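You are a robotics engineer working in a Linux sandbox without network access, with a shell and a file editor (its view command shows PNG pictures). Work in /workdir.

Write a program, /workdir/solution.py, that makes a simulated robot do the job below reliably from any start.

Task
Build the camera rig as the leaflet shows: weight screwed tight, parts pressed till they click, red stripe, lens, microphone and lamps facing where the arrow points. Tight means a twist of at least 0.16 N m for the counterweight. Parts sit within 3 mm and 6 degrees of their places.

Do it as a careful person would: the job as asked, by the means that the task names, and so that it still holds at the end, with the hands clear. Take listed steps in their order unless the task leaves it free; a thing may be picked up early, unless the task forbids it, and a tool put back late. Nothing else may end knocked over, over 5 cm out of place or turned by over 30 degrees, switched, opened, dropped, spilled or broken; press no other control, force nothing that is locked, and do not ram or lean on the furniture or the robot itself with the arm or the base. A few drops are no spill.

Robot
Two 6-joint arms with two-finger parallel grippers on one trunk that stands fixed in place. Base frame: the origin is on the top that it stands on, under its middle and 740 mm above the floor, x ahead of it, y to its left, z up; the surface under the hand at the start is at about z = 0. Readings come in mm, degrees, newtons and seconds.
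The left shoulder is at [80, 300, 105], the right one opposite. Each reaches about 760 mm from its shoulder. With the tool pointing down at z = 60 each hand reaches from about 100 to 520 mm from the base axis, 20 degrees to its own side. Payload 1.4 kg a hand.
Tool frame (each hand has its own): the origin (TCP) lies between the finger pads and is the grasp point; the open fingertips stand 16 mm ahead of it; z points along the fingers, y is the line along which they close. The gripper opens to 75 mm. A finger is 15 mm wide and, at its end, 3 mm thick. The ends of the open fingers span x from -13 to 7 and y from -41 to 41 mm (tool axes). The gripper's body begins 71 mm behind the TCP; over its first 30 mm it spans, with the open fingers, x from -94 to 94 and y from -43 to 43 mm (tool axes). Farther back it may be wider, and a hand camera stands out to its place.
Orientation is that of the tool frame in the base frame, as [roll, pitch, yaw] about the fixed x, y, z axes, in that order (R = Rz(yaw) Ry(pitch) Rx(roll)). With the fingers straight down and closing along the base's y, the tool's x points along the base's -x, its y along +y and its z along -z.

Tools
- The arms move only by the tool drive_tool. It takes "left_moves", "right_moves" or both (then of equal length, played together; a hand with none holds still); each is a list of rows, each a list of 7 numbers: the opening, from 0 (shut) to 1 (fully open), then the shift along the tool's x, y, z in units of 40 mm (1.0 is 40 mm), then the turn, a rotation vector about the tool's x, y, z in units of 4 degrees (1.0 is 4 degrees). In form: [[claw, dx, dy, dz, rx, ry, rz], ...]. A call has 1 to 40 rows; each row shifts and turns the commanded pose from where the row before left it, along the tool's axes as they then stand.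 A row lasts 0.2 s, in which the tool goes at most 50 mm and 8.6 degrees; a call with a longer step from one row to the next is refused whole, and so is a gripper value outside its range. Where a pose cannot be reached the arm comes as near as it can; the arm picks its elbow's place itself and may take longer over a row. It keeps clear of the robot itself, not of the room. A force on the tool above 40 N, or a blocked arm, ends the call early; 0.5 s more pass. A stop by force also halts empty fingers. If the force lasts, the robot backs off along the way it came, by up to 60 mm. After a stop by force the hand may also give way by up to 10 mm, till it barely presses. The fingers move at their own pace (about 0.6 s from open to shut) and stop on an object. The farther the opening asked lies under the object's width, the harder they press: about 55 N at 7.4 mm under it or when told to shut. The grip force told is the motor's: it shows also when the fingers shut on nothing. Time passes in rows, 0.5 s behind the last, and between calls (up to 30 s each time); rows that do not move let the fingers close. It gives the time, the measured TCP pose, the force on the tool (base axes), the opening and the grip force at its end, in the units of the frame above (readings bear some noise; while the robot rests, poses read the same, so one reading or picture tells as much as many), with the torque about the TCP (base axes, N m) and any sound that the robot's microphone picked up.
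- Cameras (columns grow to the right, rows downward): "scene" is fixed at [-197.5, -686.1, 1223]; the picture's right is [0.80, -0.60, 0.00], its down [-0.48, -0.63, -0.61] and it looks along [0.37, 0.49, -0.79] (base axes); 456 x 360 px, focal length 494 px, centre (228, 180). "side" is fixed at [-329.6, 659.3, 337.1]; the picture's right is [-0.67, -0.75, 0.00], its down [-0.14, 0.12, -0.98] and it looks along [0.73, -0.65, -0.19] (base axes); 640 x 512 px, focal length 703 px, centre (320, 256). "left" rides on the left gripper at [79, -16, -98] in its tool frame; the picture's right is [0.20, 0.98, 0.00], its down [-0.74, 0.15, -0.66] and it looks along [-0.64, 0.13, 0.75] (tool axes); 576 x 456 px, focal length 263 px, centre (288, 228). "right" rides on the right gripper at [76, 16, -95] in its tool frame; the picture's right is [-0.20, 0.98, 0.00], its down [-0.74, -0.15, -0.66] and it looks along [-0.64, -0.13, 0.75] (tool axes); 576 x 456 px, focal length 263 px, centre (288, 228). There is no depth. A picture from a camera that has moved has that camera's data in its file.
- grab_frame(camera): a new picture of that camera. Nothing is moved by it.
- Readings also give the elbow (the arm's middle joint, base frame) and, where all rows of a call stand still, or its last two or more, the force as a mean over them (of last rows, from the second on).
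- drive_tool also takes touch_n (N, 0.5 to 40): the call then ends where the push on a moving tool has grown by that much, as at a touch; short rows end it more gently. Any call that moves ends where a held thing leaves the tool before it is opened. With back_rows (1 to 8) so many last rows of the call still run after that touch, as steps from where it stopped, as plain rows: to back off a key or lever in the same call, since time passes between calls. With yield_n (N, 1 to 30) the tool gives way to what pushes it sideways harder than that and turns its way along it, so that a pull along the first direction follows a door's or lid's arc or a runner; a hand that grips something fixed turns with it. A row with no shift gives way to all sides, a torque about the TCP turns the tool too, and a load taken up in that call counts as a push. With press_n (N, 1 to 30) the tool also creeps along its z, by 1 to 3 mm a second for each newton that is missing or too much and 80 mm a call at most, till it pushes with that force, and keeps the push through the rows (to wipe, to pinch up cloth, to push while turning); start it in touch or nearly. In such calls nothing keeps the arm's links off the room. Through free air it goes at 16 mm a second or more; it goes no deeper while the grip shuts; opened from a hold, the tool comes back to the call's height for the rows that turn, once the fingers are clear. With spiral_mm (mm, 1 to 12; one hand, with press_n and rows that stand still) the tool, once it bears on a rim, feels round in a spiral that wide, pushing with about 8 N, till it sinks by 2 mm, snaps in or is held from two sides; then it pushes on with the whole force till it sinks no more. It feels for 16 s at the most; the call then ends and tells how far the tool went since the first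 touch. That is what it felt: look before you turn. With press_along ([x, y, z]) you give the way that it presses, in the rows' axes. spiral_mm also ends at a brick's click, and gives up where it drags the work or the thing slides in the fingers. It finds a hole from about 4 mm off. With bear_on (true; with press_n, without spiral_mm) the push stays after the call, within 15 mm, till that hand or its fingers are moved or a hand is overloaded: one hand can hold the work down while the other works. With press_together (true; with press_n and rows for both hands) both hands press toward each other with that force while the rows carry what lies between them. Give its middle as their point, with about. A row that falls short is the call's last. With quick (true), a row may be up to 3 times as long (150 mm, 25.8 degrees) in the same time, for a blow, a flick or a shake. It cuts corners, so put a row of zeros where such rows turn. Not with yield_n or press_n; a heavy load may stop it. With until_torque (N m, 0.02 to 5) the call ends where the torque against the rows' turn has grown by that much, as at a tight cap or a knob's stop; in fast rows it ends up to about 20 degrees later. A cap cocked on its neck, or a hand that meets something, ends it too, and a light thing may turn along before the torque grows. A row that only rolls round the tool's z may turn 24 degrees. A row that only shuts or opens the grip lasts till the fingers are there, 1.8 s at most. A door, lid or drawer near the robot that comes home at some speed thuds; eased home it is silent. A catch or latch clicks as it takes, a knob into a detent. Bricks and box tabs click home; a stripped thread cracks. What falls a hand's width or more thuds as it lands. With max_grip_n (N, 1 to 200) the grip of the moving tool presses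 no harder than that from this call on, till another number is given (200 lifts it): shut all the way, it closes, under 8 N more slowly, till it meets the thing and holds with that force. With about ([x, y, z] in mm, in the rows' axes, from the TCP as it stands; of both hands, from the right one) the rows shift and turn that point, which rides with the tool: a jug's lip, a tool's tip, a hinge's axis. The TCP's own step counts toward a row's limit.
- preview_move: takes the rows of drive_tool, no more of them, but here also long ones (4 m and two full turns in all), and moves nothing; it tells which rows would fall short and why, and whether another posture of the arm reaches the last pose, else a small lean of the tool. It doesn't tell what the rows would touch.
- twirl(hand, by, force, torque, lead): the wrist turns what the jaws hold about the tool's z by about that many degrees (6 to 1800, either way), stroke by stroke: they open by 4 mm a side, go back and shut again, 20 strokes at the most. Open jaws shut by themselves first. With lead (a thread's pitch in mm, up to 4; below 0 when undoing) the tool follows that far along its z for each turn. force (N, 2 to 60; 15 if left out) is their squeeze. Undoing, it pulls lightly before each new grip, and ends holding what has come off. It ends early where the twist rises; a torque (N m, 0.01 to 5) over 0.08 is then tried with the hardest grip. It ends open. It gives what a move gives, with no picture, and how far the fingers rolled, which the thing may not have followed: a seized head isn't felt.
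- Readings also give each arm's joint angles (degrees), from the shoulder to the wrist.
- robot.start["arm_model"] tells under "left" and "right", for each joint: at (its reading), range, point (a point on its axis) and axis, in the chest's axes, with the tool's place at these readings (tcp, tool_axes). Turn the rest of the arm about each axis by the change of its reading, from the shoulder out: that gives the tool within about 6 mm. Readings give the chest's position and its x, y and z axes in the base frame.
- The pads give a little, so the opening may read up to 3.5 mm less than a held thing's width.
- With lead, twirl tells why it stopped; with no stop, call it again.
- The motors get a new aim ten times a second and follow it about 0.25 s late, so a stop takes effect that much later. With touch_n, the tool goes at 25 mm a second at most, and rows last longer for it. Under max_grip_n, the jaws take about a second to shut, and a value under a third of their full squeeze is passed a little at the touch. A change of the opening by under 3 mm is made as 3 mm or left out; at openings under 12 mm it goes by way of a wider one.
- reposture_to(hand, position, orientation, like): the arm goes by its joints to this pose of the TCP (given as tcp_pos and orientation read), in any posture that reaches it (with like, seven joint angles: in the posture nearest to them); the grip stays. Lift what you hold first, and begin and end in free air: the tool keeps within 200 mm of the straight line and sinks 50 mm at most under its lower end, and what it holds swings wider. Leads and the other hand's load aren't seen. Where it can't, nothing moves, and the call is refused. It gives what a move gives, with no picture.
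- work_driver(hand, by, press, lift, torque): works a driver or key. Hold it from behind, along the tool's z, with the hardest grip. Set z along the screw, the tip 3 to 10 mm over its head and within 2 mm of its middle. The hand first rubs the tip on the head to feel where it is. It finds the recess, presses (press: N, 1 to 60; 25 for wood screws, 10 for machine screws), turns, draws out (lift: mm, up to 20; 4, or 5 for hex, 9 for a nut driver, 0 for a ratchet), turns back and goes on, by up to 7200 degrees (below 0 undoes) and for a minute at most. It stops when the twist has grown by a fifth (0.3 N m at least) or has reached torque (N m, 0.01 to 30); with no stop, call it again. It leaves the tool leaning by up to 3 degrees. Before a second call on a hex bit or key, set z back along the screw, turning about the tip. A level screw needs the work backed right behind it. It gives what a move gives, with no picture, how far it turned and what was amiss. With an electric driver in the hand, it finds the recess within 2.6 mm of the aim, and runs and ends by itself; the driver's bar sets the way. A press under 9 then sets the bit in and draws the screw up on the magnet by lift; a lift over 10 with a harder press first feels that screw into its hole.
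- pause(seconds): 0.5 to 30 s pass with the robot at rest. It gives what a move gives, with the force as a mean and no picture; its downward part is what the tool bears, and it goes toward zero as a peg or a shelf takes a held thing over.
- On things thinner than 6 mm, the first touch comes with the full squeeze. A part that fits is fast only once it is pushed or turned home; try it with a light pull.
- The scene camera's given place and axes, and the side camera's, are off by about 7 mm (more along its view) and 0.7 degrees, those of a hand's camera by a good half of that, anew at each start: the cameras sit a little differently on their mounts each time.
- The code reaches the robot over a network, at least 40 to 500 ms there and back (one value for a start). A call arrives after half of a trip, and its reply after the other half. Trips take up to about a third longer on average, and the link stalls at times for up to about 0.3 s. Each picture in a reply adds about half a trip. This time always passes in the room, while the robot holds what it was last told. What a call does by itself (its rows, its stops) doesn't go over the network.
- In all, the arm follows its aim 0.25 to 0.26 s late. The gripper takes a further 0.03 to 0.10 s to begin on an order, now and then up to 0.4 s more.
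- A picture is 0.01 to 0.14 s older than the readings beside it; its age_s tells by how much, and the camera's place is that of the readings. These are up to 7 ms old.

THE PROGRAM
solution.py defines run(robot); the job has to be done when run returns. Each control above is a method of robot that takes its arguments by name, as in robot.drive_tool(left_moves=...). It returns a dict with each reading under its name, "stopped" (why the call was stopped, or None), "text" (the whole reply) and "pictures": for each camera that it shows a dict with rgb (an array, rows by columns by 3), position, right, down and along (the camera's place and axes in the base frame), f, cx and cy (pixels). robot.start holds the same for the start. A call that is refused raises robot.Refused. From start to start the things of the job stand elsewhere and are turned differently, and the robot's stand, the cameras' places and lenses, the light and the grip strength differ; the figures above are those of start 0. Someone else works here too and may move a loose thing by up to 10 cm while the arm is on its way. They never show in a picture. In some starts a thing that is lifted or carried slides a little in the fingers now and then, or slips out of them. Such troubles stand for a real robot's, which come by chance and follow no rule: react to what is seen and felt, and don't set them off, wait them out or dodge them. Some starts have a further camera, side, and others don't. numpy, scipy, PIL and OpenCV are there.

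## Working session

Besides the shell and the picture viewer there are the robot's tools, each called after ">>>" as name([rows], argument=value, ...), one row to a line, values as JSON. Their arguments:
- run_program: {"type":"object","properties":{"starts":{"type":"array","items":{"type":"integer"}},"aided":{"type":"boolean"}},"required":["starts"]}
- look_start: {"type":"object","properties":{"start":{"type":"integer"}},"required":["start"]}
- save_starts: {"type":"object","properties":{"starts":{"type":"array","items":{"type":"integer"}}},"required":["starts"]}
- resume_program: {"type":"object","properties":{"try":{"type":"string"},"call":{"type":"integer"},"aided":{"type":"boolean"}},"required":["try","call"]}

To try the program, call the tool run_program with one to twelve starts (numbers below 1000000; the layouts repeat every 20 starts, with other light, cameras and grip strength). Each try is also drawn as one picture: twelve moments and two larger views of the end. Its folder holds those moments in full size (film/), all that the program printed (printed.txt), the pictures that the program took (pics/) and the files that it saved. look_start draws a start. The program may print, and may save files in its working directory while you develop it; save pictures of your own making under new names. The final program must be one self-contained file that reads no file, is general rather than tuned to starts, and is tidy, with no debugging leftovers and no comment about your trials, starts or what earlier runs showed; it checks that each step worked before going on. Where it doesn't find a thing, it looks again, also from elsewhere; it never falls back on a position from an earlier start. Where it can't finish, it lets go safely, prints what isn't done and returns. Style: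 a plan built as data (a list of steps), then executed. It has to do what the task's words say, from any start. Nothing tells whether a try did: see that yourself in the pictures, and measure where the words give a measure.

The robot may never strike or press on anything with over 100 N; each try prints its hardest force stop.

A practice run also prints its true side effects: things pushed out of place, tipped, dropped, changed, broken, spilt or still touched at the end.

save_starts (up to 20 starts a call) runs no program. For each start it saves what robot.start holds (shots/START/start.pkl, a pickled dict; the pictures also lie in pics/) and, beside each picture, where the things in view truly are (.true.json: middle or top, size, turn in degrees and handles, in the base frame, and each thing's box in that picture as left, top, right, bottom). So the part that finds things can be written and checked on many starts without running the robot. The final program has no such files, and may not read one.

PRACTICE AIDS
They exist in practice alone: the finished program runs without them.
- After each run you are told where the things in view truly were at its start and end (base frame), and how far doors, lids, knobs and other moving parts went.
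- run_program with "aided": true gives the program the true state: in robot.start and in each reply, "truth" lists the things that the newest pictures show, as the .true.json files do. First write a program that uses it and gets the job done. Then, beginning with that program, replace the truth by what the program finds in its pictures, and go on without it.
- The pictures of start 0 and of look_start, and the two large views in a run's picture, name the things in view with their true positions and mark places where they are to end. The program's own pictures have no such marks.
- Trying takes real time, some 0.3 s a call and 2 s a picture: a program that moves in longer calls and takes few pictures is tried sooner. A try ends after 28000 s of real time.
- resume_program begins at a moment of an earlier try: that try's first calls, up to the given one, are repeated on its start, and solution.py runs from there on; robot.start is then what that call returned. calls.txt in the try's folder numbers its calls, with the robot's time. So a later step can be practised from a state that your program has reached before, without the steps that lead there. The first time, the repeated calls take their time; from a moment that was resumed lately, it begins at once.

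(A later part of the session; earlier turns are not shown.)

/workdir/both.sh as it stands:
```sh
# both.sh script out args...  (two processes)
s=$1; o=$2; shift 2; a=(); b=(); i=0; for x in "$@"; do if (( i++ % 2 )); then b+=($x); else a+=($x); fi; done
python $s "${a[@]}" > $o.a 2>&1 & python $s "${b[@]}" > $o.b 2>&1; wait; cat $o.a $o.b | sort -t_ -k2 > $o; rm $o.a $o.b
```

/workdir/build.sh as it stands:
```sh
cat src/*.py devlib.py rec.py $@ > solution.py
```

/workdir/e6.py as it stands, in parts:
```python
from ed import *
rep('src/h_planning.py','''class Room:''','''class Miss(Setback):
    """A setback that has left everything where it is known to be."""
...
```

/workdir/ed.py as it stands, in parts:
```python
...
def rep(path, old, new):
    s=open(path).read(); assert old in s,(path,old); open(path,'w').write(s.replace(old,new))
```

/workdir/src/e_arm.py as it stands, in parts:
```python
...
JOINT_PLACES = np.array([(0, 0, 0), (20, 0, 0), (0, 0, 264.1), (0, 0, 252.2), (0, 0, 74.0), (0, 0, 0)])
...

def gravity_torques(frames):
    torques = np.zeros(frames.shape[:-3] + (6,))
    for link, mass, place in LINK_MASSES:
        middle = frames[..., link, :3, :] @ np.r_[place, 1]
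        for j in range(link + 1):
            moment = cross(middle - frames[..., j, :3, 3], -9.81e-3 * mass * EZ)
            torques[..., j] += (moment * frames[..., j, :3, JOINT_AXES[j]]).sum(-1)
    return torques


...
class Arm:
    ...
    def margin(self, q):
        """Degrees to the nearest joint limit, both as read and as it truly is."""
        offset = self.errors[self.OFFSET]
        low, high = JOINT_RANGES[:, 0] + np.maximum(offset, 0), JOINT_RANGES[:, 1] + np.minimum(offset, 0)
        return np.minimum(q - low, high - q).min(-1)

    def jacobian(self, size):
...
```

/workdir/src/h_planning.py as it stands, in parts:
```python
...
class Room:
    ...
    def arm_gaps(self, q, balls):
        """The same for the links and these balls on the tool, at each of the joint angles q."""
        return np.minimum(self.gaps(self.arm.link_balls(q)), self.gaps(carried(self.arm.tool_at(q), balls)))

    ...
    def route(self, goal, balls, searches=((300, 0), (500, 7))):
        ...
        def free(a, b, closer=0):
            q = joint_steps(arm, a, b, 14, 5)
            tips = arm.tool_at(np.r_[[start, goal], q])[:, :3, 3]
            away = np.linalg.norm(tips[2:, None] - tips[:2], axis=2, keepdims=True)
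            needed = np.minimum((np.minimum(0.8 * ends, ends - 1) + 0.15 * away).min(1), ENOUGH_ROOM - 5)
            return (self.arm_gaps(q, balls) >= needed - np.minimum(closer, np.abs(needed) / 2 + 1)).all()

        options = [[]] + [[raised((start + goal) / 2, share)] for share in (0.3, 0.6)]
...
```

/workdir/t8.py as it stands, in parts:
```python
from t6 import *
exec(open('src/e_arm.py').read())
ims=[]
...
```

```bash
cd /workdir && python - <<'E'
from ed import *
rep('src/e_arm.py','''def gravity_torques(frames):''','''def outreach(q):
    """How far the wrist stands out from the shoulder's upright axis, close to which the heading is ill defined."""
    return JOINT_PLACES[1, 0] + np.sin(np.radians(np.cumsum(q[..., 1:4], -1))) @ JOINT_PLACES[2:5, 2]


def gravity_torques(frames):''')
rep('src/e_arm.py','''        return np.minimum(q - low, high - q).min(-1)
''','''        return np.minimum(np.minimum(q - low, high - q).min(-1), (outreach(q) - 60) / 4)
''')
rep('src/h_planning.py','''            return (self.arm_gaps(q, balls) >= needed - np.minimum(closer, np.abs(needed) / 2 + 1)).all()
''','''            needed -= np.minimum(closer, np.abs(needed) / 2 + 1)
            return outreach(q).min() > 45 and (self.arm_gaps(q, balls) >= needed).all()
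''')
E
. ./sets.sh; bash both.sh t52.py o3.txt 016_start104 017_start118 017_start114 017_start112 >/dev/null 2>&1; uniq o3.txt | cut -c1-150; cat x6.py; cat rec.py; python t23.py 3 2>&1 | tail -5
```

```text
Setback: there is no clear way for the left arm.
016_start104 295 clock 794 cpu 51  t  t tptptpt tP tpt t tpt tH HH tH 
017_start112 250 clock 673 cpu 40  t  t t tP tpt t tpt t tpt 
017_start114 257 clock 700 cpu 37  t  t tpt tP t t tpt tHH tH 
017_start118 232 clock 616 cpu 31  t  t t tP t tpt tpt t t 
def run(robot): dev_run(robot)

class Recorder:
    def __init__(s,robot,start=None,count=0):
        s.r=robot; s.start=start or robot.start; s.Refused=robot.Refused; s.log=[('start',{},s.start)]; s.count=count; s.truth={}
    def __getattr__(s,name):
        def f(**k):
            s.count+=1
            r=getattr(s.r,name)(**k); s.log.append((name,k,r))
            if TRACE: trace(s,name,k,r)
            return r
        return f
    def save(s): pickle.dump(s.log,open('log.pkl','wb'))
TRACE=True; LINES=[]; CHECKS=[]
def note(*a): LINES.append(' '.join(str(x) for x in a))
def say(*a): note(*a); print(*a)
USUAL=('clock','left_','right_','left joints','right joints','chest ','truth')
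def extra(r): return ' | '.join(l for l in r['text'].split('\n') if l.strip() and not l.startswith(USUAL))[:300]
WATCH=[]
def watch(r,h):
    out=''
    for n in filter(None,WATCH):
        c=[t for t in r.get('truth') or [] if NAMES.get(t['name'])==n]
        if c:
            t=min(c,key=lambda t:norm(np.subtract(t['centre'],r[h+'_tcp_pos']))); out+=' {%s %d %d %d y%d t%d}'%(n[:4],*t['centre'],t['yaw'],t['tilt'])
    return out
def trace(s,name,k,r):
    if name=='grab_frame': return
    h=k.get('hand') or ('left' if 'left_moves' in k else 'right'); o={a:b for a,b in k.items() if 'moves' not in a and a not in('hand','press_along')}
    note('  #%d'%s.count,name[:5],h[0],len(k.get(h+'_moves',[])),o or '',r[h+'_tcp_pos'],'F',r.get(h+'_mean force',r[h+'_contact_force']),'o',r[h+'_opening'],*(['M',r[h+'_moment']] if o or WATCH[:1]==['weight'] else []),extra(r).replace('; the commanded pose is now the measured one','').replace('stopped in row','STOP'),watch(r,h))
def snapshot(job):
    w=job.world; key={id(p):k for k,p in job.parts.items()}
    def grip(a):
        return next(((k,p.grips.index(a.grip)) for k,p in job.parts.items() if a.grip in p.grips),None)
    return dict(start=w.robot.start,count=w.robot.count,cov=w.cov.copy(),arms=[{k:(v.copy() if hasattr(v,'copy') else v) for k,v in a.__dict__.items() if k!='grip'} for a in w.arms],
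        grips=[grip(a) for a in w.arms],done=[PLAN.index(s) for s in job.done],screwed=job.screwed,heard=w.heard,rounds=job.eyes.rounds,doubted={w.bodies.index(b):T for b,T in w.doubted.items()},
        bodies=[(b.name,key[id(b.part)],None if b.T is None else b.T.copy(),None if b.parent is None else w.members.index(b.parent)) for b in w.bodies],fitted={k:w.bodies.index(b) for k,b in job.fitted.items()})
def restore(job,d):
    w=job.world; w.bodies=[]; w.members=w.members[:2]; w.cov=w.cov[:72,:72]
    for a,x,g in zip(w.arms,d['arms'],d.get('grips',[None]*2)): a.__dict__.update(x); a.grip=g and job.parts[g[0]].grips[g[1]]
    for n,k,T,p in d['bodies']: w.new_body(n,job.parts[k]).T=T
    for b,(n,k,T,p) in zip(w.bodies,d['bodies']): b.parent=None if p is None else w.members[p]
    w.cov=d['cov']; job.fitted={k:w.bodies[i] for k,i in d['fitted'].items()}; job.foot,job.board,job.stand=w.bodies[:3]
    job.screwed=d.get('screwed',0); w.heard=d.get('heard',''); job.done=[PLAN[i] for i in d.get('done',[0])]; job.eyes.rounds=d.get('rounds',1); w.doubted={w.bodies[i]:T for i,T in d.get('doubted',{}).items()}
def instrument(job,marks=True):
    w=job.world; fit=w.fit
    def traced(view,hinted=(),ignored=()):
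        doubtful=[b for b in w.known() if b.held and b not in ignored]; before={b:b.T for b in doubtful}; shown=fit(view,hinted,ignored)
        if job.done: note('  #%d look'%w.robot.count,view.arm.name[0],' '.join('%s:%.0f/%.2f'%(b.name[:4],*v) for b,v in shown.items() if v[0]>8),*['| d%s %s'%(b.name[:4],dd(difference(before[b],b.T)).round(1).tolist()) for b in doubtful])
        return shown
    w.fit=traced
    check=job.eyes.check
    def traced_check(arms,bodies,*a,**k):
        before={b:b.T for b in bodies}; d=snapshot(job); d.pop('start'); CHECKS.append((d,[w.arms.index(a) for a in arms],[w.bodies.index(b) for b in bodies]))
        try: return check(arms,bodies,*a,**k)
        finally:
            tr=w.robot.log[-1][2].get('truth') or []
            for b in bodies:
                c=[t for t in tr if NAMES.get(t['name'])==b.name]; t=min(c,key=lambda t:norm(b.middle()-t['centre'])) if c else None
                note('     CHECK',b.name,'moved',dd(difference(before[b],b.T)).round(1).tolist(),'est',np.r_[b.middle(),rpy(b.place())[3:]].round(1).tolist(),*(['true',t['centre'],'y',t['yaw'],'t',t['tilt']] if t else []))
    job.eyes.check=traced_check
    enter=job.enter
    def traced_enter(body,base,T,depth):
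        enter(body,base,T,depth); note('     ENTERED',dd(difference(base.place()@T,body.place())).round(1).tolist(),'of',depth)
    job.enter=traced_enter
    def wrap(name,after=None):
        f=getattr(job,name)
        def g(*a):
            if a and isinstance(a[0],Step): WATCH[:]=[a[0].kind,'foot']; note('STEP',a[0].action,a[0].name,'#%d'%w.robot.count)
            elif len(a)==1: note(' LEG',name,a[0].name,'#%d'%w.robot.count)
            elif a:
                leg=a[1]; WATCH[0:1]=[a[0].name]
                note(' LEG',name,a[0].name,leg.arm.name,'grip',list(dict.fromkeys(a[0].part.grips)).index(leg.grip),'tilt %.0f cost %.1f'%(angle_between(leg.hold[:3,2],-EZ),leg.cost),'last'*leg.last,'#%d'%w.robot.count)
            else: note('RECOVER #%d'%w.robot.count,[b.name for b in w.doubted])
            try: r=f(*a)
            except Exception as e:
                if not a or isinstance(a[0],Step): note('SETBACK #%d'%w.robot.count,repr(e))
                raise
            if name in('find','recover'): note('WORLD',' '.join('%s%s'%(b.name[:4],np.r_[b.middle(),rpy(b.place())[3:]].round().astype(int).tolist() if b.found else '?') for b in w.bodies))
            if marks and (not a or isinstance(a[0],Step)):
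                d=snapshot(job); d['done']+=[PLAN.index(s) for s in a]; pickle.dump(d,open('ck_%d.pkl'%w.robot.count,'wb')); note('CHECKPOINT #%d'%w.robot.count)
            return r
        setattr(job,name,g)
    for name in ('find','mount','tighten','press','slide','inspect','take','put_down','hand_over','line_up','recover','press_on_top','put_away'): wrap(name)
def dev_run(robot,body=Job.work,checkpoint=None):
    import traceback
    d=pickle.load(open(checkpoint,'rb')) if checkpoint else None; t0=time.time()
    robot=Recorder(robot,*((d['start'],d['count']) if d else ())); job=Job(robot)
    if d: restore(job,d); job.world.read(robot.pause(seconds=0.5))
    instrument(job)
    try: body(job)
    except Exception: say(traceback.format_exc()[-900:])
    say('calls',robot.count,'cpu %.0f wall %.0f'%(time.process_time(),time.time()-t0))
    pickle.dump(CHECKS,open('checks.pkl','wb')); robot.save(); open('trace.txt','w').write('\n'.join(LINES)+'\n')
3 336 637 83
```

```bash
cd /workdir && bash build.sh x6.py && cp -r src src_v6
```

```text
(no output)
```

>>> run_program(starts=[140,141,142,143,144,145,146,147,148,149,150,151], aided=true)

```text
start 140: the program ran to its end; ended at 1527 s after 598 calls; force stops 0; side effects: none; picture: runs/020_start140/film.png
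truly, at the start (base frame, mm): rig foot middle [318.0, -70.0, 28.0], turned -90.0 degrees; lamp filter middle [273.0, -360.0, 49.0], turned -90.0 degrees; lamp filter middle [323.0, -360.0, 49.0], turned -90.0 degrees; counterweight middle [245.0, -230.0, 26.0], turned -112.0 degrees; column middle [268.0, 70.0, 65.0], turned -90.0 degrees; cross rail middle [527.0, -204.0, 14.0], turned -87.0 degrees; camera middle [192.0, 154.0, 46.0], turned 20.0 degrees; microphone middle [473.0, 224.0, 33.0], turned -87.0 degrees; video lamp middle [438.0, -295.0, 58.0], turned -94.0 degrees; video lamp middle [470.0, -402.0, 58.0], turned 50.0 degrees; filter stand middle [298.0, -360.0, 18.0], turned -90.0 degrees; towel tub middle [433.0, 475.0, 30.0], turned -90.0 degrees; blue tea towel middle [437.0, 477.0, 20.0], its own corners [[512.0, 385.0, 12.0], [474.0, 581.0, 5.0], [358.0, 575.0, 22.0], [354.0, 384.0, 44.0]], 25% lying open; camera rig leaflet middle [629.0, 169.0, 133.0], turned -90.0 degrees; prep board middle [353.0, -70.0, 5.0], turned -90.0 degrees; orange t-shirt middle [641.0, -225.0, 40.0], its own corners (two of the hem, then the upper outer ends) [[661.0, -175.0, 5.0], [657.0, -240.0, 6.0], [662.0, -310.0, 5.0], [600.0, -159.0, 5.0]], the middle of its top edge [649.0, -277.0, 52.0], 17% lying open
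truly, at the end (base frame, mm): rig foot middle [319.0, -70.0, 28.0], turned -90.0 degrees; lamp filter middle [294.0, 42.0, 223.0], turned 93.0 degrees; lamp filter middle [305.0, -185.0, 223.0], turned -87.0 degrees; counterweight middle [381.0, -70.0, 43.0], turned -32.0 degrees; column middle [304.0, -70.0, 82.0], turned -179.0 degrees; cross rail middle [304.0, -70.0, 141.0], turned -87.0 degrees; camera middle [285.0, -71.0, 180.0], turned -87.0 degrees; microphone middle [297.0, -70.0, 232.0], turned -86.0 degrees; video lamp middle [310.0, -185.0, 192.0], turned -87.0 degrees; video lamp middle [299.0, 44.0, 192.0], turned -87.0 degrees; filter stand middle [298.0, -360.0, 18.0], turned -90.0 degrees; blue tea towel middle [437.0, 477.0, 20.0], its own corners [[512.0, 385.0, 12.0], [474.0, 581.0, 5.0], [358.0, 575.0, 22.0], [354.0, 384.0, 44.0]], 25% lying open; towel tub middle [433.0, 475.0, 30.0], turned -90.0 degrees; green napkin middle [434.0, -578.0, 20.0], its own corners [[363.0, -666.0, 6.0], [509.0, -658.0, 6.0], [512.0, -522.0, 7.0], [354.0, -528.0, 5.0]], 27% lying open; napkin tub middle [433.0, -645.0, 30.0], turned -90.0 degrees; red napkin middle [433.0, -711.0, 20.0], its own corners [[355.0, -764.0, 23.0], [513.0, -770.0, 7.0], [512.0, -647.0, 5.0], [358.0, -648.0, 10.0]], 24% lying open
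Setback: the weight slipped out of the fingers.
calls 598 cpu 298 wall 3005

start 141: the program ran to its end; ended at 2499 s after 837 calls; force stops 0; side effects: none; picture: runs/020_start141/film.png
truly, at the start (base frame, mm): rig foot middle [318.0, 30.0, 28.0], turned -90.0 degrees; lamp filter middle [273.0, -260.0, 49.0], turned -90.0 degrees; lamp filter middle [323.0, -260.0, 49.0], turned -90.0 degrees; counterweight middle [297.0, -137.0, 26.0], turned -16.0 degrees; column middle [268.0, 170.0, 65.0], turned -90.0 degrees; cross rail middle [465.0, 30.0, 24.0], turned -90.0 degrees; camera middle [270.0, 262.0, 47.0], turned 16.0 degrees; microphone middle [455.0, 319.0, 33.0], turned 24.0 degrees; video lamp middle [391.0, -220.0, 58.0], turned 176.0 degrees; video lamp middle [438.0, -300.0, 58.0], turned -86.0 degrees; filter stand middle [298.0, -260.0, 18.0], turned -90.0 degrees; green napkin middle [434.0, -478.0, 20.0], its own corners [[363.0, -566.0, 6.0], [509.0, -558.0, 6.0], [512.0, -422.0, 7.0], [354.0, -428.0, 5.0]], 27% lying open; camera rig leaflet middle [627.0, 259.0, 133.0], turned -90.0 degrees; napkin tub middle [433.0, -545.0, 30.0], turned -90.0 degrees; prep board middle [353.0, 30.0, 5.0], turned -90.0 degrees; towel tub middle [433.0, 575.0, 30.0], turned -90.0 degrees
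truly, at the end (base frame, mm): rig foot middle [319.0, 30.0, 28.0], turned -90.0 degrees; lamp filter middle [297.0, 145.0, 222.0], turned -91.0 degrees; lamp filter middle [300.0, -85.0, 222.0], turned -89.0 degrees; counterweight middle [381.0, 29.0, 43.0], turned 98.0 degrees; column middle [304.0, 30.0, 82.0], turned -180.0 degrees; cross rail middle [304.0, 30.0, 141.0], turned -89.0 degrees; camera middle [285.0, 29.0, 180.0], turned -89.0 degrees; microphone middle [297.0, 30.0, 232.0], turned -90.0 degrees; video lamp middle [306.0, -85.0, 191.0], turned -89.0 degrees; video lamp middle [303.0, 145.0, 191.0], turned -91.0 degrees; green napkin middle [434.0, -478.0, 20.0], its own corners [[363.0, -566.0, 6.0], [509.0, -558.0, 6.0], [512.0, -422.0, 7.0], [354.0, -428.0, 5.0]], 27% lying open; napkin tub middle [433.0, -545.0, 30.0], turned -90.0 degrees; red napkin middle [433.0, -611.0, 20.0], its own corners [[355.0, -664.0, 23.0], [513.0, -670.0, 7.0], [512.0, -547.0, 5.0], [358.0, -548.0, 10.0]], 24% lying open; towel tub middle [433.0, 575.0, 30.0], turned -90.0 degrees; blue tea towel middle [437.0, 577.0, 20.0], its own corners [[512.0, 485.0, 12.0], [474.0, 681.0, 5.0], [358.0, 675.0, 22.0], [354.0, 484.0, 44.0]], 25% lying open; filter stand middle [298.0, -260.0, 18.0], turned -90.0 degrees
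Setback: the weight is not where it was.
Setback: the second filter did not stay at its seat.
Setback: the second filter did not stay at its seat.
Setback: the second filter did not stay at its seat.
Setback: the right arm did not get where it was sent.
calls 837 cpu 451 wall 3875

start 142: the program ran to its end; ended at 2101 s after 656 calls; force stops 0; side effects: none; picture: runs/020_start142/film.png
truly, at the start (base frame, mm): rig foot middle [322.0, -54.0, 28.0], turned -89.0 degrees; lamp filter middle [280.0, -345.0, 49.0], turned -89.0 degrees; lamp filter middle [330.0, -344.0, 49.0], turned -89.0 degrees; counterweight middle [248.0, -234.0, 26.0], turned -117.0 degrees; column middle [270.0, 85.0, 65.0], turned -89.0 degrees; cross rail middle [469.0, -53.0, 24.0], turned -89.0 degrees; camera middle [223.0, 190.0, 47.0], turned 145.0 degrees; microphone middle [467.0, 249.0, 33.0], turned 26.0 degrees; video lamp middle [387.0, -346.0, 58.0], turned -71.0 degrees; video lamp middle [506.0, -303.0, 58.0], turned -74.0 degrees; filter stand middle [305.0, -344.0, 18.0], turned -89.0 degrees; towel tub middle [433.0, 475.0, 30.0], turned -90.0 degrees; blue tea towel middle [437.0, 477.0, 20.0], its own corners [[512.0, 385.0, 12.0], [474.0, 581.0, 5.0], [358.0, 575.0, 22.0], [354.0, 384.0, 44.0]], 25% lying open; camera rig leaflet middle [623.0, 160.0, 133.0], turned -90.0 degrees; orange t-shirt middle [641.0, -225.0, 40.0], its own corners (two of the hem, then the upper outer ends) [[661.0, -175.0, 5.0], [657.0, -240.0, 6.0], [662.0, -310.0, 5.0], [600.0, -159.0, 5.0]], the middle of its top edge [649.0, -277.0, 52.0], 17% lying open; prep board middle [357.0, -54.0, 5.0], turned -89.0 degrees
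truly, at the end (base frame, mm): rig foot middle [322.0, -54.0, 28.0], turned -89.0 degrees; lamp filter middle [280.0, -345.0, 49.0], turned -89.0 degrees; lamp filter middle [330.0, -344.0, 49.0], turned -89.0 degrees; counterweight middle [384.0, -54.0, 43.0], turned -161.0 degrees; column middle [307.0, -54.0, 82.0], turned -89.0 degrees; cross rail middle [307.0, -54.0, 141.0], turned -91.0 degrees; camera middle [288.0, -54.0, 180.0], turned -91.0 degrees; microphone middle [300.0, -55.0, 232.0], turned -90.0 degrees; video lamp middle [306.0, -170.0, 191.0], turned -90.0 degrees; video lamp middle [535.0, -302.0, 34.0], turned 1.0 degrees; filter stand middle [305.0, -344.0, 18.0], turned -89.0 degrees; blue tea towel middle [437.0, 477.0, 20.0], its own corners [[512.0, 385.0, 12.0], [474.0, 581.0, 5.0], [358.0, 575.0, 22.0], [354.0, 384.0, 44.0]], 25% lying open; towel tub middle [433.0, 475.0, 30.0], turned -90.0 degrees; green napkin middle [434.0, -578.0, 20.0], its own corners [[363.0, -666.0, 6.0], [509.0, -658.0, 6.0], [512.0, -522.0, 7.0], [354.0, -528.0, 5.0]], 27% lying open; napkin tub middle [433.0, -645.0, 30.0], turned -90.0 degrees; red napkin middle [433.0, -711.0, 20.0], its own corners [[355.0, -764.0, 23.0], [513.0, -770.0, 7.0], [512.0, -647.0, 5.0], [358.0, -648.0, 10.0]], 24% lying open
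Setback: the fingers shut to 3.4 mm on the lamp.
Setback: the fingers shut to 0.0 mm on the weight.
Setback: no way was found to bring the counterweight.
Setback: the counterweight was not found.
Setback: the counterweight was not found.
Setback: the counterweight was not found.
Setback: the counterweight was not found.
Setback: the counterweight was not found.
Setback: the fingers shut to 0.0 mm on the weight.
Not done: mount the counterweight.
Not done: tighten the counterweight.
Not done: press the second lamp.
Not done: slide the first filter.
Not done: slide the second filter.
Not done: inspect the rig.
calls 656 cpu 1602 wall 4626

start 143: the program ran to its end; ended at 3407 s after 996 calls; force stops 0; side effects: none; picture: runs/020_start143/film.png
truly, at the start (base frame, mm): rig foot middle [325.0, -51.0, 28.0], turned -84.0 degrees; lamp filter middle [273.0, -360.0, 49.0], turned -90.0 degrees; lamp filter middle [323.0, -360.0, 49.0], turned -90.0 degrees; counterweight middle [296.0, -246.0, 26.0], turned -95.0 degrees; column middle [268.0, 70.0, 65.0], turned -90.0 degrees; cross rail middle [453.0, 121.0, 24.0], turned -91.0 degrees; camera middle [217.0, 178.0, 47.0], turned 18.0 degrees; microphone middle [373.0, 268.0, 33.0], turned -136.0 degrees; video lamp middle [522.0, -306.0, 54.0], turned 38.0 degrees; video lamp middle [561.0, -383.0, 49.0], turned 155.0 degrees; filter stand middle [298.0, -360.0, 18.0], turned -90.0 degrees; towel tub middle [433.0, 475.0, 30.0], turned -90.0 degrees; blue tea towel middle [437.0, 477.0, 20.0], its own corners [[512.0, 385.0, 12.0], [474.0, 581.0, 5.0], [358.0, 575.0, 22.0], [354.0, 384.0, 44.0]], 25% lying open; camera rig leaflet middle [627.0, 169.0, 133.0], turned -91.0 degrees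; prep board middle [353.0, -70.0, 5.0], turned -90.0 degrees; orange t-shirt middle [642.0, -225.0, 40.0], its own corners (two of the hem, then the upper outer ends) [[663.0, -174.0, 5.0], [659.0, -240.0, 6.0], [664.0, -309.0, 5.0], [600.0, -158.0, 5.0]], the middle of its top edge [650.0, -280.0, 46.0], 17% lying open
truly, at the end (base frame, mm): rig foot middle [326.0, -51.0, 28.0], turned -84.0 degrees; lamp filter middle [261.0, 209.0, 12.0], turned 3.0 degrees; lamp filter middle [319.0, -167.0, 223.0], turned -83.0 degrees; counterweight middle [387.0, -45.0, 43.0], turned -44.0 degrees; column middle [311.0, -53.0, 82.0], turned -174.0 degrees; cross rail middle [311.0, -53.0, 141.0], turned -84.0 degrees; camera middle [292.0, -55.0, 180.0], turned -84.0 degrees; microphone middle [304.0, -54.0, 232.0], turned -83.0 degrees; video lamp middle [324.0, -167.0, 191.0], turned -83.0 degrees; video lamp middle [296.0, 59.0, 192.0], turned -85.0 degrees; filter stand middle [298.0, -361.0, 18.0], turned -90.0 degrees; blue tea towel middle [437.0, 477.0, 20.0], its own corners [[512.0, 385.0, 12.0], [474.0, 581.0, 5.0], [358.0, 575.0, 22.0], [354.0, 384.0, 44.0]], 25% lying open; towel tub middle [433.0, 475.0, 30.0], turned -90.0 degrees; green napkin middle [434.0, -578.0, 20.0], its own corners [[363.0, -666.0, 6.0], [509.0, -658.0, 6.0], [512.0, -522.0, 7.0], [354.0, -528.0, 5.0]], 27% lying open; napkin tub middle [433.0, -645.0, 30.0], turned -90.0 degrees; red napkin middle [433.0, -711.0, 20.0], its own corners [[355.0, -764.0, 23.0], [513.0, -770.0, 7.0], [512.0, -647.0, 5.0], [358.0, -648.0, 10.0]], 24% lying open
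Setback: the second filter did not stay at its seat.
Setback: the filter did not go into its slot.
Setback: the filter is not where it was.
Setback: the fingers shut to 0.0 mm on the filter.
Setback: no way was found to bring the counterweight.
Setback: no way was found to bring the counterweight.
Setback: no way was found to bring the counterweight.
Setback: no way was found to bring the counterweight.
Setback: the counterweight was not found.
Setback: the counterweight was not found.
Setback: the counterweight was not found.
Setback: the weight is not where it was.
Not done: mount the counterweight.
Not done: tighten the counterweight.
Not done: slide the second filter.
Not done: inspect the rig.
calls 996 cpu 3684 wall 8023

start 144: the program ran to its end; ended at 1776 s after 632 calls; force stops 0; side effects: none; picture: runs/020_start144/film.png
truly, at the start (base frame, mm): rig foot middle [268.0, -20.0, 28.0], turned -90.0 degrees; lamp filter middle [223.0, -310.0, 49.0], turned -90.0 degrees; lamp filter middle [273.0, -310.0, 49.0], turned -90.0 degrees; counterweight middle [176.0, -142.0, 26.0], turned -109.0 degrees; column middle [218.0, 120.0, 65.0], turned -90.0 degrees; cross rail middle [408.0, -14.0, 24.0], turned 89.0 degrees; camera middle [161.0, 204.0, 47.0], turned -94.0 degrees; microphone middle [282.0, 152.0, 33.0], turned -20.0 degrees; video lamp middle [281.0, -187.0, 58.0], turned -104.0 degrees; video lamp middle [343.0, -332.0, 58.0], turned 14.0 degrees; filter stand middle [248.0, -310.0, 18.0], turned -90.0 degrees; camera rig leaflet middle [580.0, 211.0, 133.0], turned -88.0 degrees; orange t-shirt middle [591.0, -175.0, 40.0], its own corners (two of the hem, then the upper outer ends) [[611.0, -125.0, 5.0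], [607.0, -190.0, 6.0], [612.0, -260.0, 5.0], [550.0, -109.0, 5.0]], the middle of its top edge [599.0, -227.0, 52.0], 17% lying open; blue tea towel middle [387.0, 527.0, 20.0], its own corners [[462.0, 435.0, 12.0], [424.0, 631.0, 5.0], [308.0, 625.0, 22.0], [304.0, 434.0, 44.0]], 25% lying open; towel tub middle [383.0, 525.0, 30.0], turned -90.0 degrees; laundry tub middle [596.0, -175.0, 35.0], turned -90.0 degrees
truly, at the end (base frame, mm): rig foot middle [268.0, -20.0, 28.0], turned -90.0 degrees; lamp filter middle [248.0, 96.0, 222.0], turned -91.0 degrees; lamp filter middle [245.0, -134.0, 222.0], turned -92.0 degrees; counterweight middle [330.0, -20.0, 43.0], turned 179.0 degrees; column middle [253.0, -20.0, 82.0], turned -91.0 degrees; cross rail middle [253.0, -20.0, 141.0], turned -91.0 degrees; camera middle [234.0, -19.0, 180.0], turned -91.0 degrees; microphone middle [246.0, -20.0, 232.0], turned -92.0 degrees; video lamp middle [255.0, 95.0, 191.0], turned -91.0 degrees; video lamp middle [251.0, -135.0, 191.0], turned -92.0 degrees; blue tea towel middle [387.0, 527.0, 20.0], its own corners [[462.0, 435.0, 12.0], [424.0, 631.0, 5.0], [308.0, 625.0, 22.0], [304.0, 434.0, 44.0]], 25% lying open; towel tub middle [383.0, 525.0, 30.0], turned -90.0 degrees; green napkin middle [384.0, -528.0, 20.0], its own corners [[313.0, -616.0, 6.0], [459.0, -608.0, 6.0], [462.0, -472.0, 7.0], [304.0, -478.0, 5.0]], 27% lying open; napkin tub middle [383.0, -595.0, 30.0], turned -90.0 degrees; filter stand middle [248.0, -310.0, 18.0], turned -90.0 degrees; red napkin middle [383.0, -661.0, 20.0], its own corners [[305.0, -714.0, 23.0], [463.0, -720.0, 7.0], [462.0, -597.0, 5.0], [308.0, -598.0, 10.0]], 24% lying open
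Setback: the lamp slipped out of the fingers.
calls 632 cpu 403 wall 3421

start 145: the simulator could not run this start; take another

start 146: the simulator could not run this start; take another

start 147: the program ran to its end; ended at 1274 s after 467 calls; force stops 0; side effects: none; picture: runs/020_start147/film.png
truly, at the start (base frame, mm): rig foot middle [318.0, 30.0, 28.0], turned -90.0 degrees; lamp filter middle [273.0, -260.0, 49.0], turned -90.0 degrees; lamp filter middle [323.0, -260.0, 49.0], turned -90.0 degrees; counterweight middle [256.0, -98.0, 26.0], turned -168.0 degrees; column middle [268.0, 170.0, 65.0], turned -90.0 degrees; cross rail middle [476.0, 116.0, 24.0], turned -95.0 degrees; camera middle [246.0, 258.0, 47.0], turned -98.0 degrees; microphone middle [403.0, 316.0, 33.0], turned -44.0 degrees; video lamp middle [454.0, -201.0, 58.0], turned -58.0 degrees; video lamp middle [403.0, -288.0, 58.0], turned 51.0 degrees; filter stand middle [298.0, -260.0, 18.0], turned -90.0 degrees; green napkin middle [434.0, -478.0, 20.0], its own corners [[363.0, -566.0, 6.0], [509.0, -558.0, 6.0], [512.0, -422.0, 7.0], [354.0, -428.0, 5.0]], 27% lying open; camera rig leaflet middle [623.0, 260.0, 133.0], turned -90.0 degrees; napkin tub middle [433.0, -545.0, 30.0], turned -90.0 degrees; prep board middle [353.0, 30.0, 5.0], turned -90.0 degrees; towel tub middle [433.0, 575.0, 30.0], turned -90.0 degrees
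truly, at the end (base frame, mm): rig foot middle [318.0, 30.0, 28.0], turned -90.0 degrees; lamp filter middle [298.0, 145.0, 222.0], turned -90.0 degrees; lamp filter middle [297.0, -86.0, 223.0], turned -90.0 degrees; counterweight middle [380.0, 30.0, 43.0], turned -171.0 degrees; column middle [303.0, 30.0, 82.0], turned -89.0 degrees; cross rail middle [303.0, 30.0, 141.0], turned -90.0 degrees; camera middle [284.0, 30.0, 180.0], turned -90.0 degrees; microphone middle [296.0, 30.0, 232.0], turned -91.0 degrees; video lamp middle [303.0, -85.0, 191.0], turned -90.0 degrees; video lamp middle [304.0, 145.0, 191.0], turned -90.0 degrees; green napkin middle [434.0, -478.0, 20.0], its own corners [[363.0, -566.0, 6.0], [509.0, -558.0, 6.0], [512.0, -422.0, 7.0], [354.0, -428.0, 5.0]], 27% lying open; napkin tub middle [433.0, -545.0, 30.0], turned -90.0 degrees; red napkin middle [433.0, -611.0, 20.0], its own corners [[355.0, -664.0, 23.0], [513.0, -670.0, 7.0], [512.0, -547.0, 5.0], [358.0, -548.0, 10.0]], 24% lying open; towel tub middle [433.0, 575.0, 30.0], turned -90.0 degrees; blue tea towel middle [437.0, 577.0, 20.0], its own corners [[512.0, 485.0, 12.0], [474.0, 681.0, 5.0], [358.0, 675.0, 22.0], [354.0, 484.0, 44.0]], 25% lying open; filter stand middle [298.0, -260.0, 18.0], turned -90.0 degrees
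calls 467 cpu 237 wall 2564

start 148: the program did not end by itself; ended at 283 s after 106 calls; force stops 0; side effects: none; picture: runs/020_start148/film.png
truly, at the start (base frame, mm): rig foot middle [318.0, 130.0, 28.0], turned -90.0 degrees; lamp filter middle [273.0, -160.0, 49.0], turned -90.0 degrees; lamp filter middle [323.0, -160.0, 49.0], turned -90.0 degrees; counterweight middle [268.0, -20.0, 26.0], turned -90.0 degrees; column middle [268.0, 270.0, 65.0], turned -90.0 degrees; cross rail middle [455.0, 166.0, 24.0], turned 86.0 degrees; camera middle [256.0, 402.0, 47.0], turned 156.0 degrees; microphone middle [401.0, 408.0, 33.0], turned 56.0 degrees; video lamp middle [432.0, -120.0, 58.0], turned -111.0 degrees; video lamp middle [456.0, -232.0, 58.0], turned 65.0 degrees; green napkin middle [434.0, -378.0, 20.0], its own corners [[363.0, -466.0, 6.0], [509.0, -458.0, 6.0], [512.0, -322.0, 7.0], [354.0, -328.0, 5.0]], 27% lying open; napkin tub middle [433.0, -445.0, 30.0], turned -90.0 degrees; filter stand middle [298.0, -160.0, 18.0], turned -90.0 degrees; prep board middle [353.0, 130.0, 5.0], turned -90.0 degrees; camera rig leaflet middle [631.0, 365.0, 133.0], turned -91.0 degrees; red napkin middle [433.0, -511.0, 20.0], its own corners [[355.0, -564.0, 23.0], [513.0, -570.0, 7.0], [512.0, -447.0, 5.0], [358.0, -448.0, 10.0]], 24% lying open
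truly, at the end (base frame, mm): rig foot middle [318.0, 130.0, 28.0], turned -90.0 degrees; lamp filter middle [273.0, -160.0, 49.0], turned -90.0 degrees; lamp filter middle [323.0, -160.0, 49.0], turned -90.0 degrees; counterweight middle [380.0, 130.0, 49.0], turned -66.0 degrees; column middle [268.0, 270.0, 65.0], turned -90.0 degrees; cross rail middle [455.0, 166.0, 24.0], turned 86.0 degrees; camera middle [256.0, 402.0, 47.0], turned 156.0 degrees; microphone middle [401.0, 408.0, 33.0], turned 56.0 degrees; video lamp middle [432.0, -120.0, 58.0], turned -111.0 degrees; video lamp middle [456.0, -232.0, 58.0], turned 65.0 degrees; red napkin middle [433.0, -511.0, 20.0], its own corners [[355.0, -564.0, 23.0], [513.0, -570.0, 7.0], [512.0, -447.0, 5.0], [358.0, -448.0, 10.0]], 24% lying open; napkin tub middle [433.0, -445.0, 30.0], turned -90.0 degrees; green napkin middle [434.0, -378.0, 20.0], its own corners [[363.0, -466.0, 6.0], [509.0, -458.0, 6.0], [512.0, -322.0, 7.0], [354.0, -328.0, 5.0]], 27% lying open; towel tub middle [433.0, 675.0, 30.0], turned -90.0 degrees; blue tea towel middle [437.0, 677.0, 20.0], its own corners [[512.0, 585.0, 12.0], [474.0, 781.0, 5.0], [358.0, 775.0, 22.0], [354.0, 584.0, 44.0]], 25% lying open; filter stand middle [298.0, -160.0, 18.0], turned -90.0 degrees
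Setback: the counterweight did not stay at its seat.

start 149: the simulator could not run this start; take another

start 150: the program ran to its end; ended at 1533 s after 555 calls; force stops 0; side effects: none; picture: runs/020_start150/film.png
truly, at the start (base frame, mm): rig foot middle [317.0, 16.0, 28.0], turned -90.0 degrees; lamp filter middle [273.0, -274.0, 49.0], turned -90.0 degrees; lamp filter middle [323.0, -274.0, 49.0], turned -90.0 degrees; counterweight middle [195.0, -123.0, 24.0], turned 21.0 degrees; column middle [267.0, 156.0, 65.0], turned -90.0 degrees; cross rail middle [464.0, 17.0, 24.0], turned -90.0 degrees; camera middle [279.0, 253.0, 47.0], turned 109.0 degrees; microphone middle [444.0, 304.0, 33.0], turned 127.0 degrees; video lamp middle [402.0, -291.0, 58.0], turned -58.0 degrees; video lamp middle [523.0, -266.0, 54.0], turned 48.0 degrees; filter stand middle [298.0, -274.0, 18.0], turned -90.0 degrees; green napkin middle [434.0, -478.0, 20.0], its own corners [[363.0, -566.0, 6.0], [509.0, -558.0, 6.0], [512.0, -422.0, 7.0], [354.0, -428.0, 5.0]], 27% lying open; camera rig leaflet middle [623.0, 260.0, 133.0], turned -90.0 degrees; napkin tub middle [433.0, -545.0, 30.0], turned -90.0 degrees; towel tub middle [433.0, 575.0, 30.0], turned -90.0 degrees; blue tea towel middle [437.0, 577.0, 20.0], its own corners [[512.0, 485.0, 12.0], [474.0, 681.0, 5.0], [358.0, 675.0, 22.0], [354.0, 484.0, 44.0]], 25% lying open
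truly, at the end (base frame, mm): rig foot middle [318.0, 16.0, 28.0], turned -90.0 degrees; lamp filter middle [293.0, 130.0, 222.0], turned -88.0 degrees; lamp filter middle [299.0, -99.0, 222.0], turned -88.0 degrees; counterweight middle [380.0, 16.0, 43.0], turned 125.0 degrees; column middle [303.0, 16.0, 82.0], turned -179.0 degrees; cross rail middle [303.0, 16.0, 141.0], turned -88.0 degrees; camera middle [284.0, 15.0, 180.0], turned -88.0 degrees; microphone middle [296.0, 16.0, 232.0], turned -89.0 degrees; video lamp middle [306.0, -99.0, 191.0], turned -88.0 degrees; video lamp middle [300.0, 131.0, 191.0], turned -88.0 degrees; green napkin middle [434.0, -478.0, 20.0], its own corners [[363.0, -566.0, 6.0], [509.0, -558.0, 6.0], [512.0, -422.0, 7.0], [354.0, -428.0, 5.0]], 27% lying open; napkin tub middle [433.0, -545.0, 30.0], turned -90.0 degrees; towel tub middle [433.0, 575.0, 30.0], turned -90.0 degrees; blue tea towel middle [437.0, 577.0, 20.0], its own corners [[512.0, 485.0, 12.0], [474.0, 681.0, 5.0], [358.0, 675.0, 22.0], [354.0, 484.0, 44.0]], 25% lying open; red napkin middle [433.0, -611.0, 20.0], its own corners [[355.0, -664.0, 23.0], [513.0, -670.0, 7.0], [512.0, -547.0, 5.0], [358.0, -548.0, 10.0]], 24% lying open; filter stand middle [299.0, -274.0, 18.0], turned -90.0 degrees
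Setback: the lamp slipped out of the fingers.
calls 555 cpu 290 wall 3012

start 151: the simulator could not run this start; take another
```

```bash
cd /workdir; ls runs/ | grep 020; ls runs/020_start148 runs/020_start145 2>&1 | head -30; tail -5 runs/020_start148/printed.txt; tail -5 runs/020_start148/calls.txt | cut -c1-200; cat tr.sh; df -h /workdir | tail -1; du -sh runs; free -m
```

```text
020_start140
020_start141
020_start142
020_start143
020_start144
020_start145
020_start146
020_start147
020_start148
020_start149
020_start150
020_start151
runs/020_start145:
ck_109.pkl
ck_213.pkl
ck_248.pkl
ck_40.pkl
ck_88.pkl
pics
printed.txt
solution.py

runs/020_start148:
calls.txt
ck_106.pkl
ck_40.pkl
film
film.png
pics
printed.txt
solution.py
Setback: the counterweight did not stay at its seat.
102 270.5 s drive_tool
103 270.8 s grab_frame
104 276.4 s drive_tool
105 276.7 s grab_frame
106 283.3 s drive_tool
# compact trace: tr.sh RUN FROM TO
awk -v a=$2 -v b=$3 '{ if (match($0,/#[0-9]+/)) n=substr($0,RSTART+1,RLENGTH-1)+0; if (n>=a && n<=b) print }' runs/$1/trace.txt | sed -e 's/ drive / /; s/{foot [^}]*}//; s/, /,/g; s/  */ /g; s/stops so far: [0-9]*,the hardest at [0-9]* N//; s/the [a-z]* tool went since the first touch/went/; s/ (left hand)//; s/ (right hand)//' | cut -c1-${4:-230}
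/dev/vda        252G   10G   72G  13% /
8.1G	runs
               total        used        free      shared  buff/cache   available
Mem:            3984         373        3072          13         773        3610
Swap:              0           0           0
```

```bash
cd /workdir && for r in 141 142 143; do echo == $r; grep -E "^STEP|^SETBACK|^RECOVER|^WORLD" runs/020_start$r/trace.txt | sed -n '/SETBACK/,$p' | grep -v "^STEP" | cut -c1-420 | awk '/^WORLD/{n++; if(n>3) next} {print}'; done
```

```text
== 141
SETBACK #42 Setback('the weight is not where it was')
RECOVER #42 ['weight']
WORLD foot[320, 29, 27, 0, 0, -90] boar[355, 29, 5, 0, 0, 90] stan[299, -263, 18, 0, 0, -90] filt[274, -262, 49, 0, 0, -90] filt[324, -263, 49, 0, 0, -90] leaf[615, 260, 133, 0, 0, -90] laun[652, -131, 36, 0, 0, -90] towe[440, 580, 31, 0, 0, 90] napk[440, -550, 31, 0, 0, 89] colu[270, 169, 65, 0, 0, -90] rail[468, 28, 24, 0, 0, -90] came[272, 261, 47, 0, 0, 15] lamp[393, -223, 58, 0, 0, 176] lamp[440, -303, 58, 0, 0,
SETBACK #531 Setback('the second filter did not stay at its seat')
RECOVER #531 ['filter']
WORLD foot[320, 28, 27, 0, 0, -90] boar[355, 28, 6, 0, 0, 90] stan[299, -263, 18, 0, 0, -90] filt[300, 143, 223, 0, 0, -90] filt[301, -88, 223, -1, 0, -89] leaf[615, 260, 133, 0, 0, -90] laun[652, -131, 36, 0, 0, -90] towe[440, 580, 31, 0, 0, 90] napk[440, -550, 31, 0, 0, 89] colu[305, 28, 82, 0, 0, -89] rail[305, 28, 141, -1, 0, -89] came[286, 27, 181, 0, 0, -89] lamp[307, -88, 192, -1, 0, -89] lamp[305, 143, 192, -
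SETBACK #621 Setback('the second filter did not stay at its seat')
RECOVER #621 ['filter']
WORLD foot[320, 27, 27, 0, 0, -90] boar[355, 28, 6, 0, 0, 90] stan[299, -263, 18, 0, 0, -90] filt[300, 144, 223, -1, -1, -90] filt[301, -88, 223, 0, 0, -89] leaf[615, 260, 133, 0, 0, -90] laun[652, -131, 36, 0, 0, -90] towe[440, 580, 31, 0, 0, 90] napk[440, -550, 31, 0, 0, 89] colu[306, 28, 82, 0, 0, -89] rail[305, 27, 141, -1, 0, -90] came[286, 27, 181, 0, 0, -89] lamp[307, -88, 192, -1, 0, -89] lamp[305, 143, 192, 
SETBACK #711 Setback('the second filter did not stay at its seat')
RECOVER #711 ['filter']
SETBACK #757 Miss('the right arm did not get where it was sent')
RECOVER #757 []
== 142
SETBACK #351 Setback('the fingers shut to 3.4 mm on the lamp')
RECOVER #351 ['lamp']
WORLD foot[322, -54, 27, 0, 0, -89] boar[357, -53, 5, 0, 0, 91] stan[305, -345, 18, 0, 0, -89] filt[280, -345, 49, 0, 0, -90] filt[330, -344, 49, 0, 0, -90] leaf[608, 164, 133, 0, 0, -90] laun[648, -223, 36, 0, 0, -90] towe[434, 479, 31, 0, 0, 90] napk[436, -656, 31, 0, 0, 89] colu[307, -54, 82, 0, 0, -90] rail[307, -54, 141, 0, 0, -91] came[288, -54, 181, 0, 0, -91] lamp[305, -169, 192, 0, 0, -90] lamp[536, -302, 34
SETBACK #398 Setback('the fingers shut to 0.0 mm on the weight')
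RECOVER #398 ['weight']
WORLD foot[322, -54, 27, 0, 0, -89] boar[357, -53, 5, 0, 0, 91] stan[305, -345, 18, 0, 0, -89] filt[280, -345, 49, 0, 0, -90] filt[330, -344, 49, 0, 0, -89] leaf[608, 164, 133, 0, 0, -90] laun[648, -223, 36, 0, 0, -90] towe[434, 479, 31, 0, 0, 90] napk[436, -656, 31, 0, 0, 89] colu[307, -54, 82, 0, 0, -90] rail[307, -54, 141, 0, 0, -91] came[288, -54, 180, 0, 0, -91] lamp[305, -169, 192, 0, 1, -90] lamp[535, -303, 35
SETBACK #437 Setback('no way was found to bring the counterweight')
RECOVER #437 ['weight']
WORLD foot[322, -54, 27, 0, 0, -89] boar[357, -53, 5, 0, 0, 91] stan[305, -345, 18, 0, 0, -89] filt[280, -345, 49, 0, 0, -90] filt[330, -344, 49, 0, 0, -89] leaf[608, 164, 133, 0, 0, -90] laun[648, -223, 36, 0, 0, -90] towe[434, 479, 31, 0, 0, 90] napk[436, -656, 31, 0, 0, 89] colu[307, -54, 82, 0, 0, -90] rail[307, -54, 141, 0, 0, -91] came[288, -54, 181, 0, 0, -91] lamp[305, -169, 192, 0, 1, -90] lamp[535, -302, 35
SETBACK #481 Setback('the counterweight was not found')
RECOVER #481 ['weight']
SETBACK #517 Setback('the counterweight was not found')
RECOVER #517 ['weight']
SETBACK #552 Setback('the counterweight was not found')
RECOVER #552 ['weight']
SETBACK #584 Setback('the counterweight was not found')
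RECOVER #584 ['weight']
SETBACK #616 Setback('the counterweight was not found')
RECOVER #616 ['weight']
SETBACK #654 Setback('the fingers shut to 0.0 mm on the weight')
== 143
SETBACK #559 Setback('the second filter did not stay at its seat')
RECOVER #559 ['filter']
WORLD foot[327, -56, 27, 0, 0, -84] boar[353, -73, 5, 0, 0, 90] stan[297, -364, 18, 0, 0, -90] filt[286, 53, 224, 6, 3, -84] filt[318, -172, 223, -1, -1, -84] leaf[612, 169, 133, 0, 0, -91] laun[654, -220, 36, 0, 0, 90] towe[436, 476, 31, 0, 0, 90] napk[437, -659, 31, 0, 0, 90] colu[312, -57, 82, 0, 0, -84] rail[312, -57, 141, -1, 0, -84] came[293, -59, 181, 0, 0, -84] lamp[324, -172, 192, 0, 0, -84] lamp[299, 55, 19
SETBACK #633 Miss('the filter did not go into its slot')
RECOVER #657 ['filter']
WORLD foot[325, -53, 27, 0, 0, -84] boar[353, -73, 6, 0, 0, 90] stan[297, -364, 18, 0, 0, -90] filt[264, 170, 45, 0, 0, 3] filt[317, -169, 224, -1, -1, -84] leaf[612, 169, 133, 0, 0, -91] laun[654, -220, 36, 0, 0, 90] towe[436, 476, 31, 0, 0, 90] napk[437, -659, 31, 0, 0, 90] colu[310, -55, 82, 0, 0, -84] rail[310, -55, 141, -1, 0, -84] came[292, -56, 181, 0, 0, -84] lamp[323, -169, 192, -1, 0, -83] lamp[297, 58, 192
SETBACK #712 Setback('the fingers shut to 0.0 mm on the filter')
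RECOVER #712 ['filter']
WORLD foot[325, -54, 27, 0, 0, -84] boar[353, -73, 6, 0, 0, 90] stan[297, -364, 18, 0, 0, -90] filt[261, 207, 13, 89, 0, -177] filt[318, -169, 224, -1, -1, -84] leaf[612, 169, 133, 0, 0, -91] laun[654, -220, 36, 0, 0, 90] towe[436, 476, 31, 0, 0, 90] napk[437, -659, 31, 0, 0, 90] colu[310, -55, 82, 0, 0, -84] rail[310, -55, 141, -1, 0, -84] came[292, -57, 181, 0, 0, -84] lamp[323, -170, 192, -1, 0, -83] lamp[297, 58,
SETBACK #755 Setback('no way was found to bring the counterweight')
RECOVER #755 ['weight']
SETBACK #795 Setback('no way was found to bring the counterweight')
RECOVER #795 ['weight']
SETBACK #834 Setback('no way was found to bring the counterweight')
RECOVER #834 ['weight']
SETBACK #868 Setback('no way was found to bring the counterweight')
RECOVER #868 ['weight']
SETBACK #906 Setback('the counterweight was not found')
RECOVER #906 ['weight']
SETBACK #936 Setback('the counterweight was not found')
RECOVER #936 ['weight']
SETBACK #962 Setback('the counterweight was not found')
RECOVER #962 ['weight']
SETBACK #994 Setback('the weight is not where it was')
```

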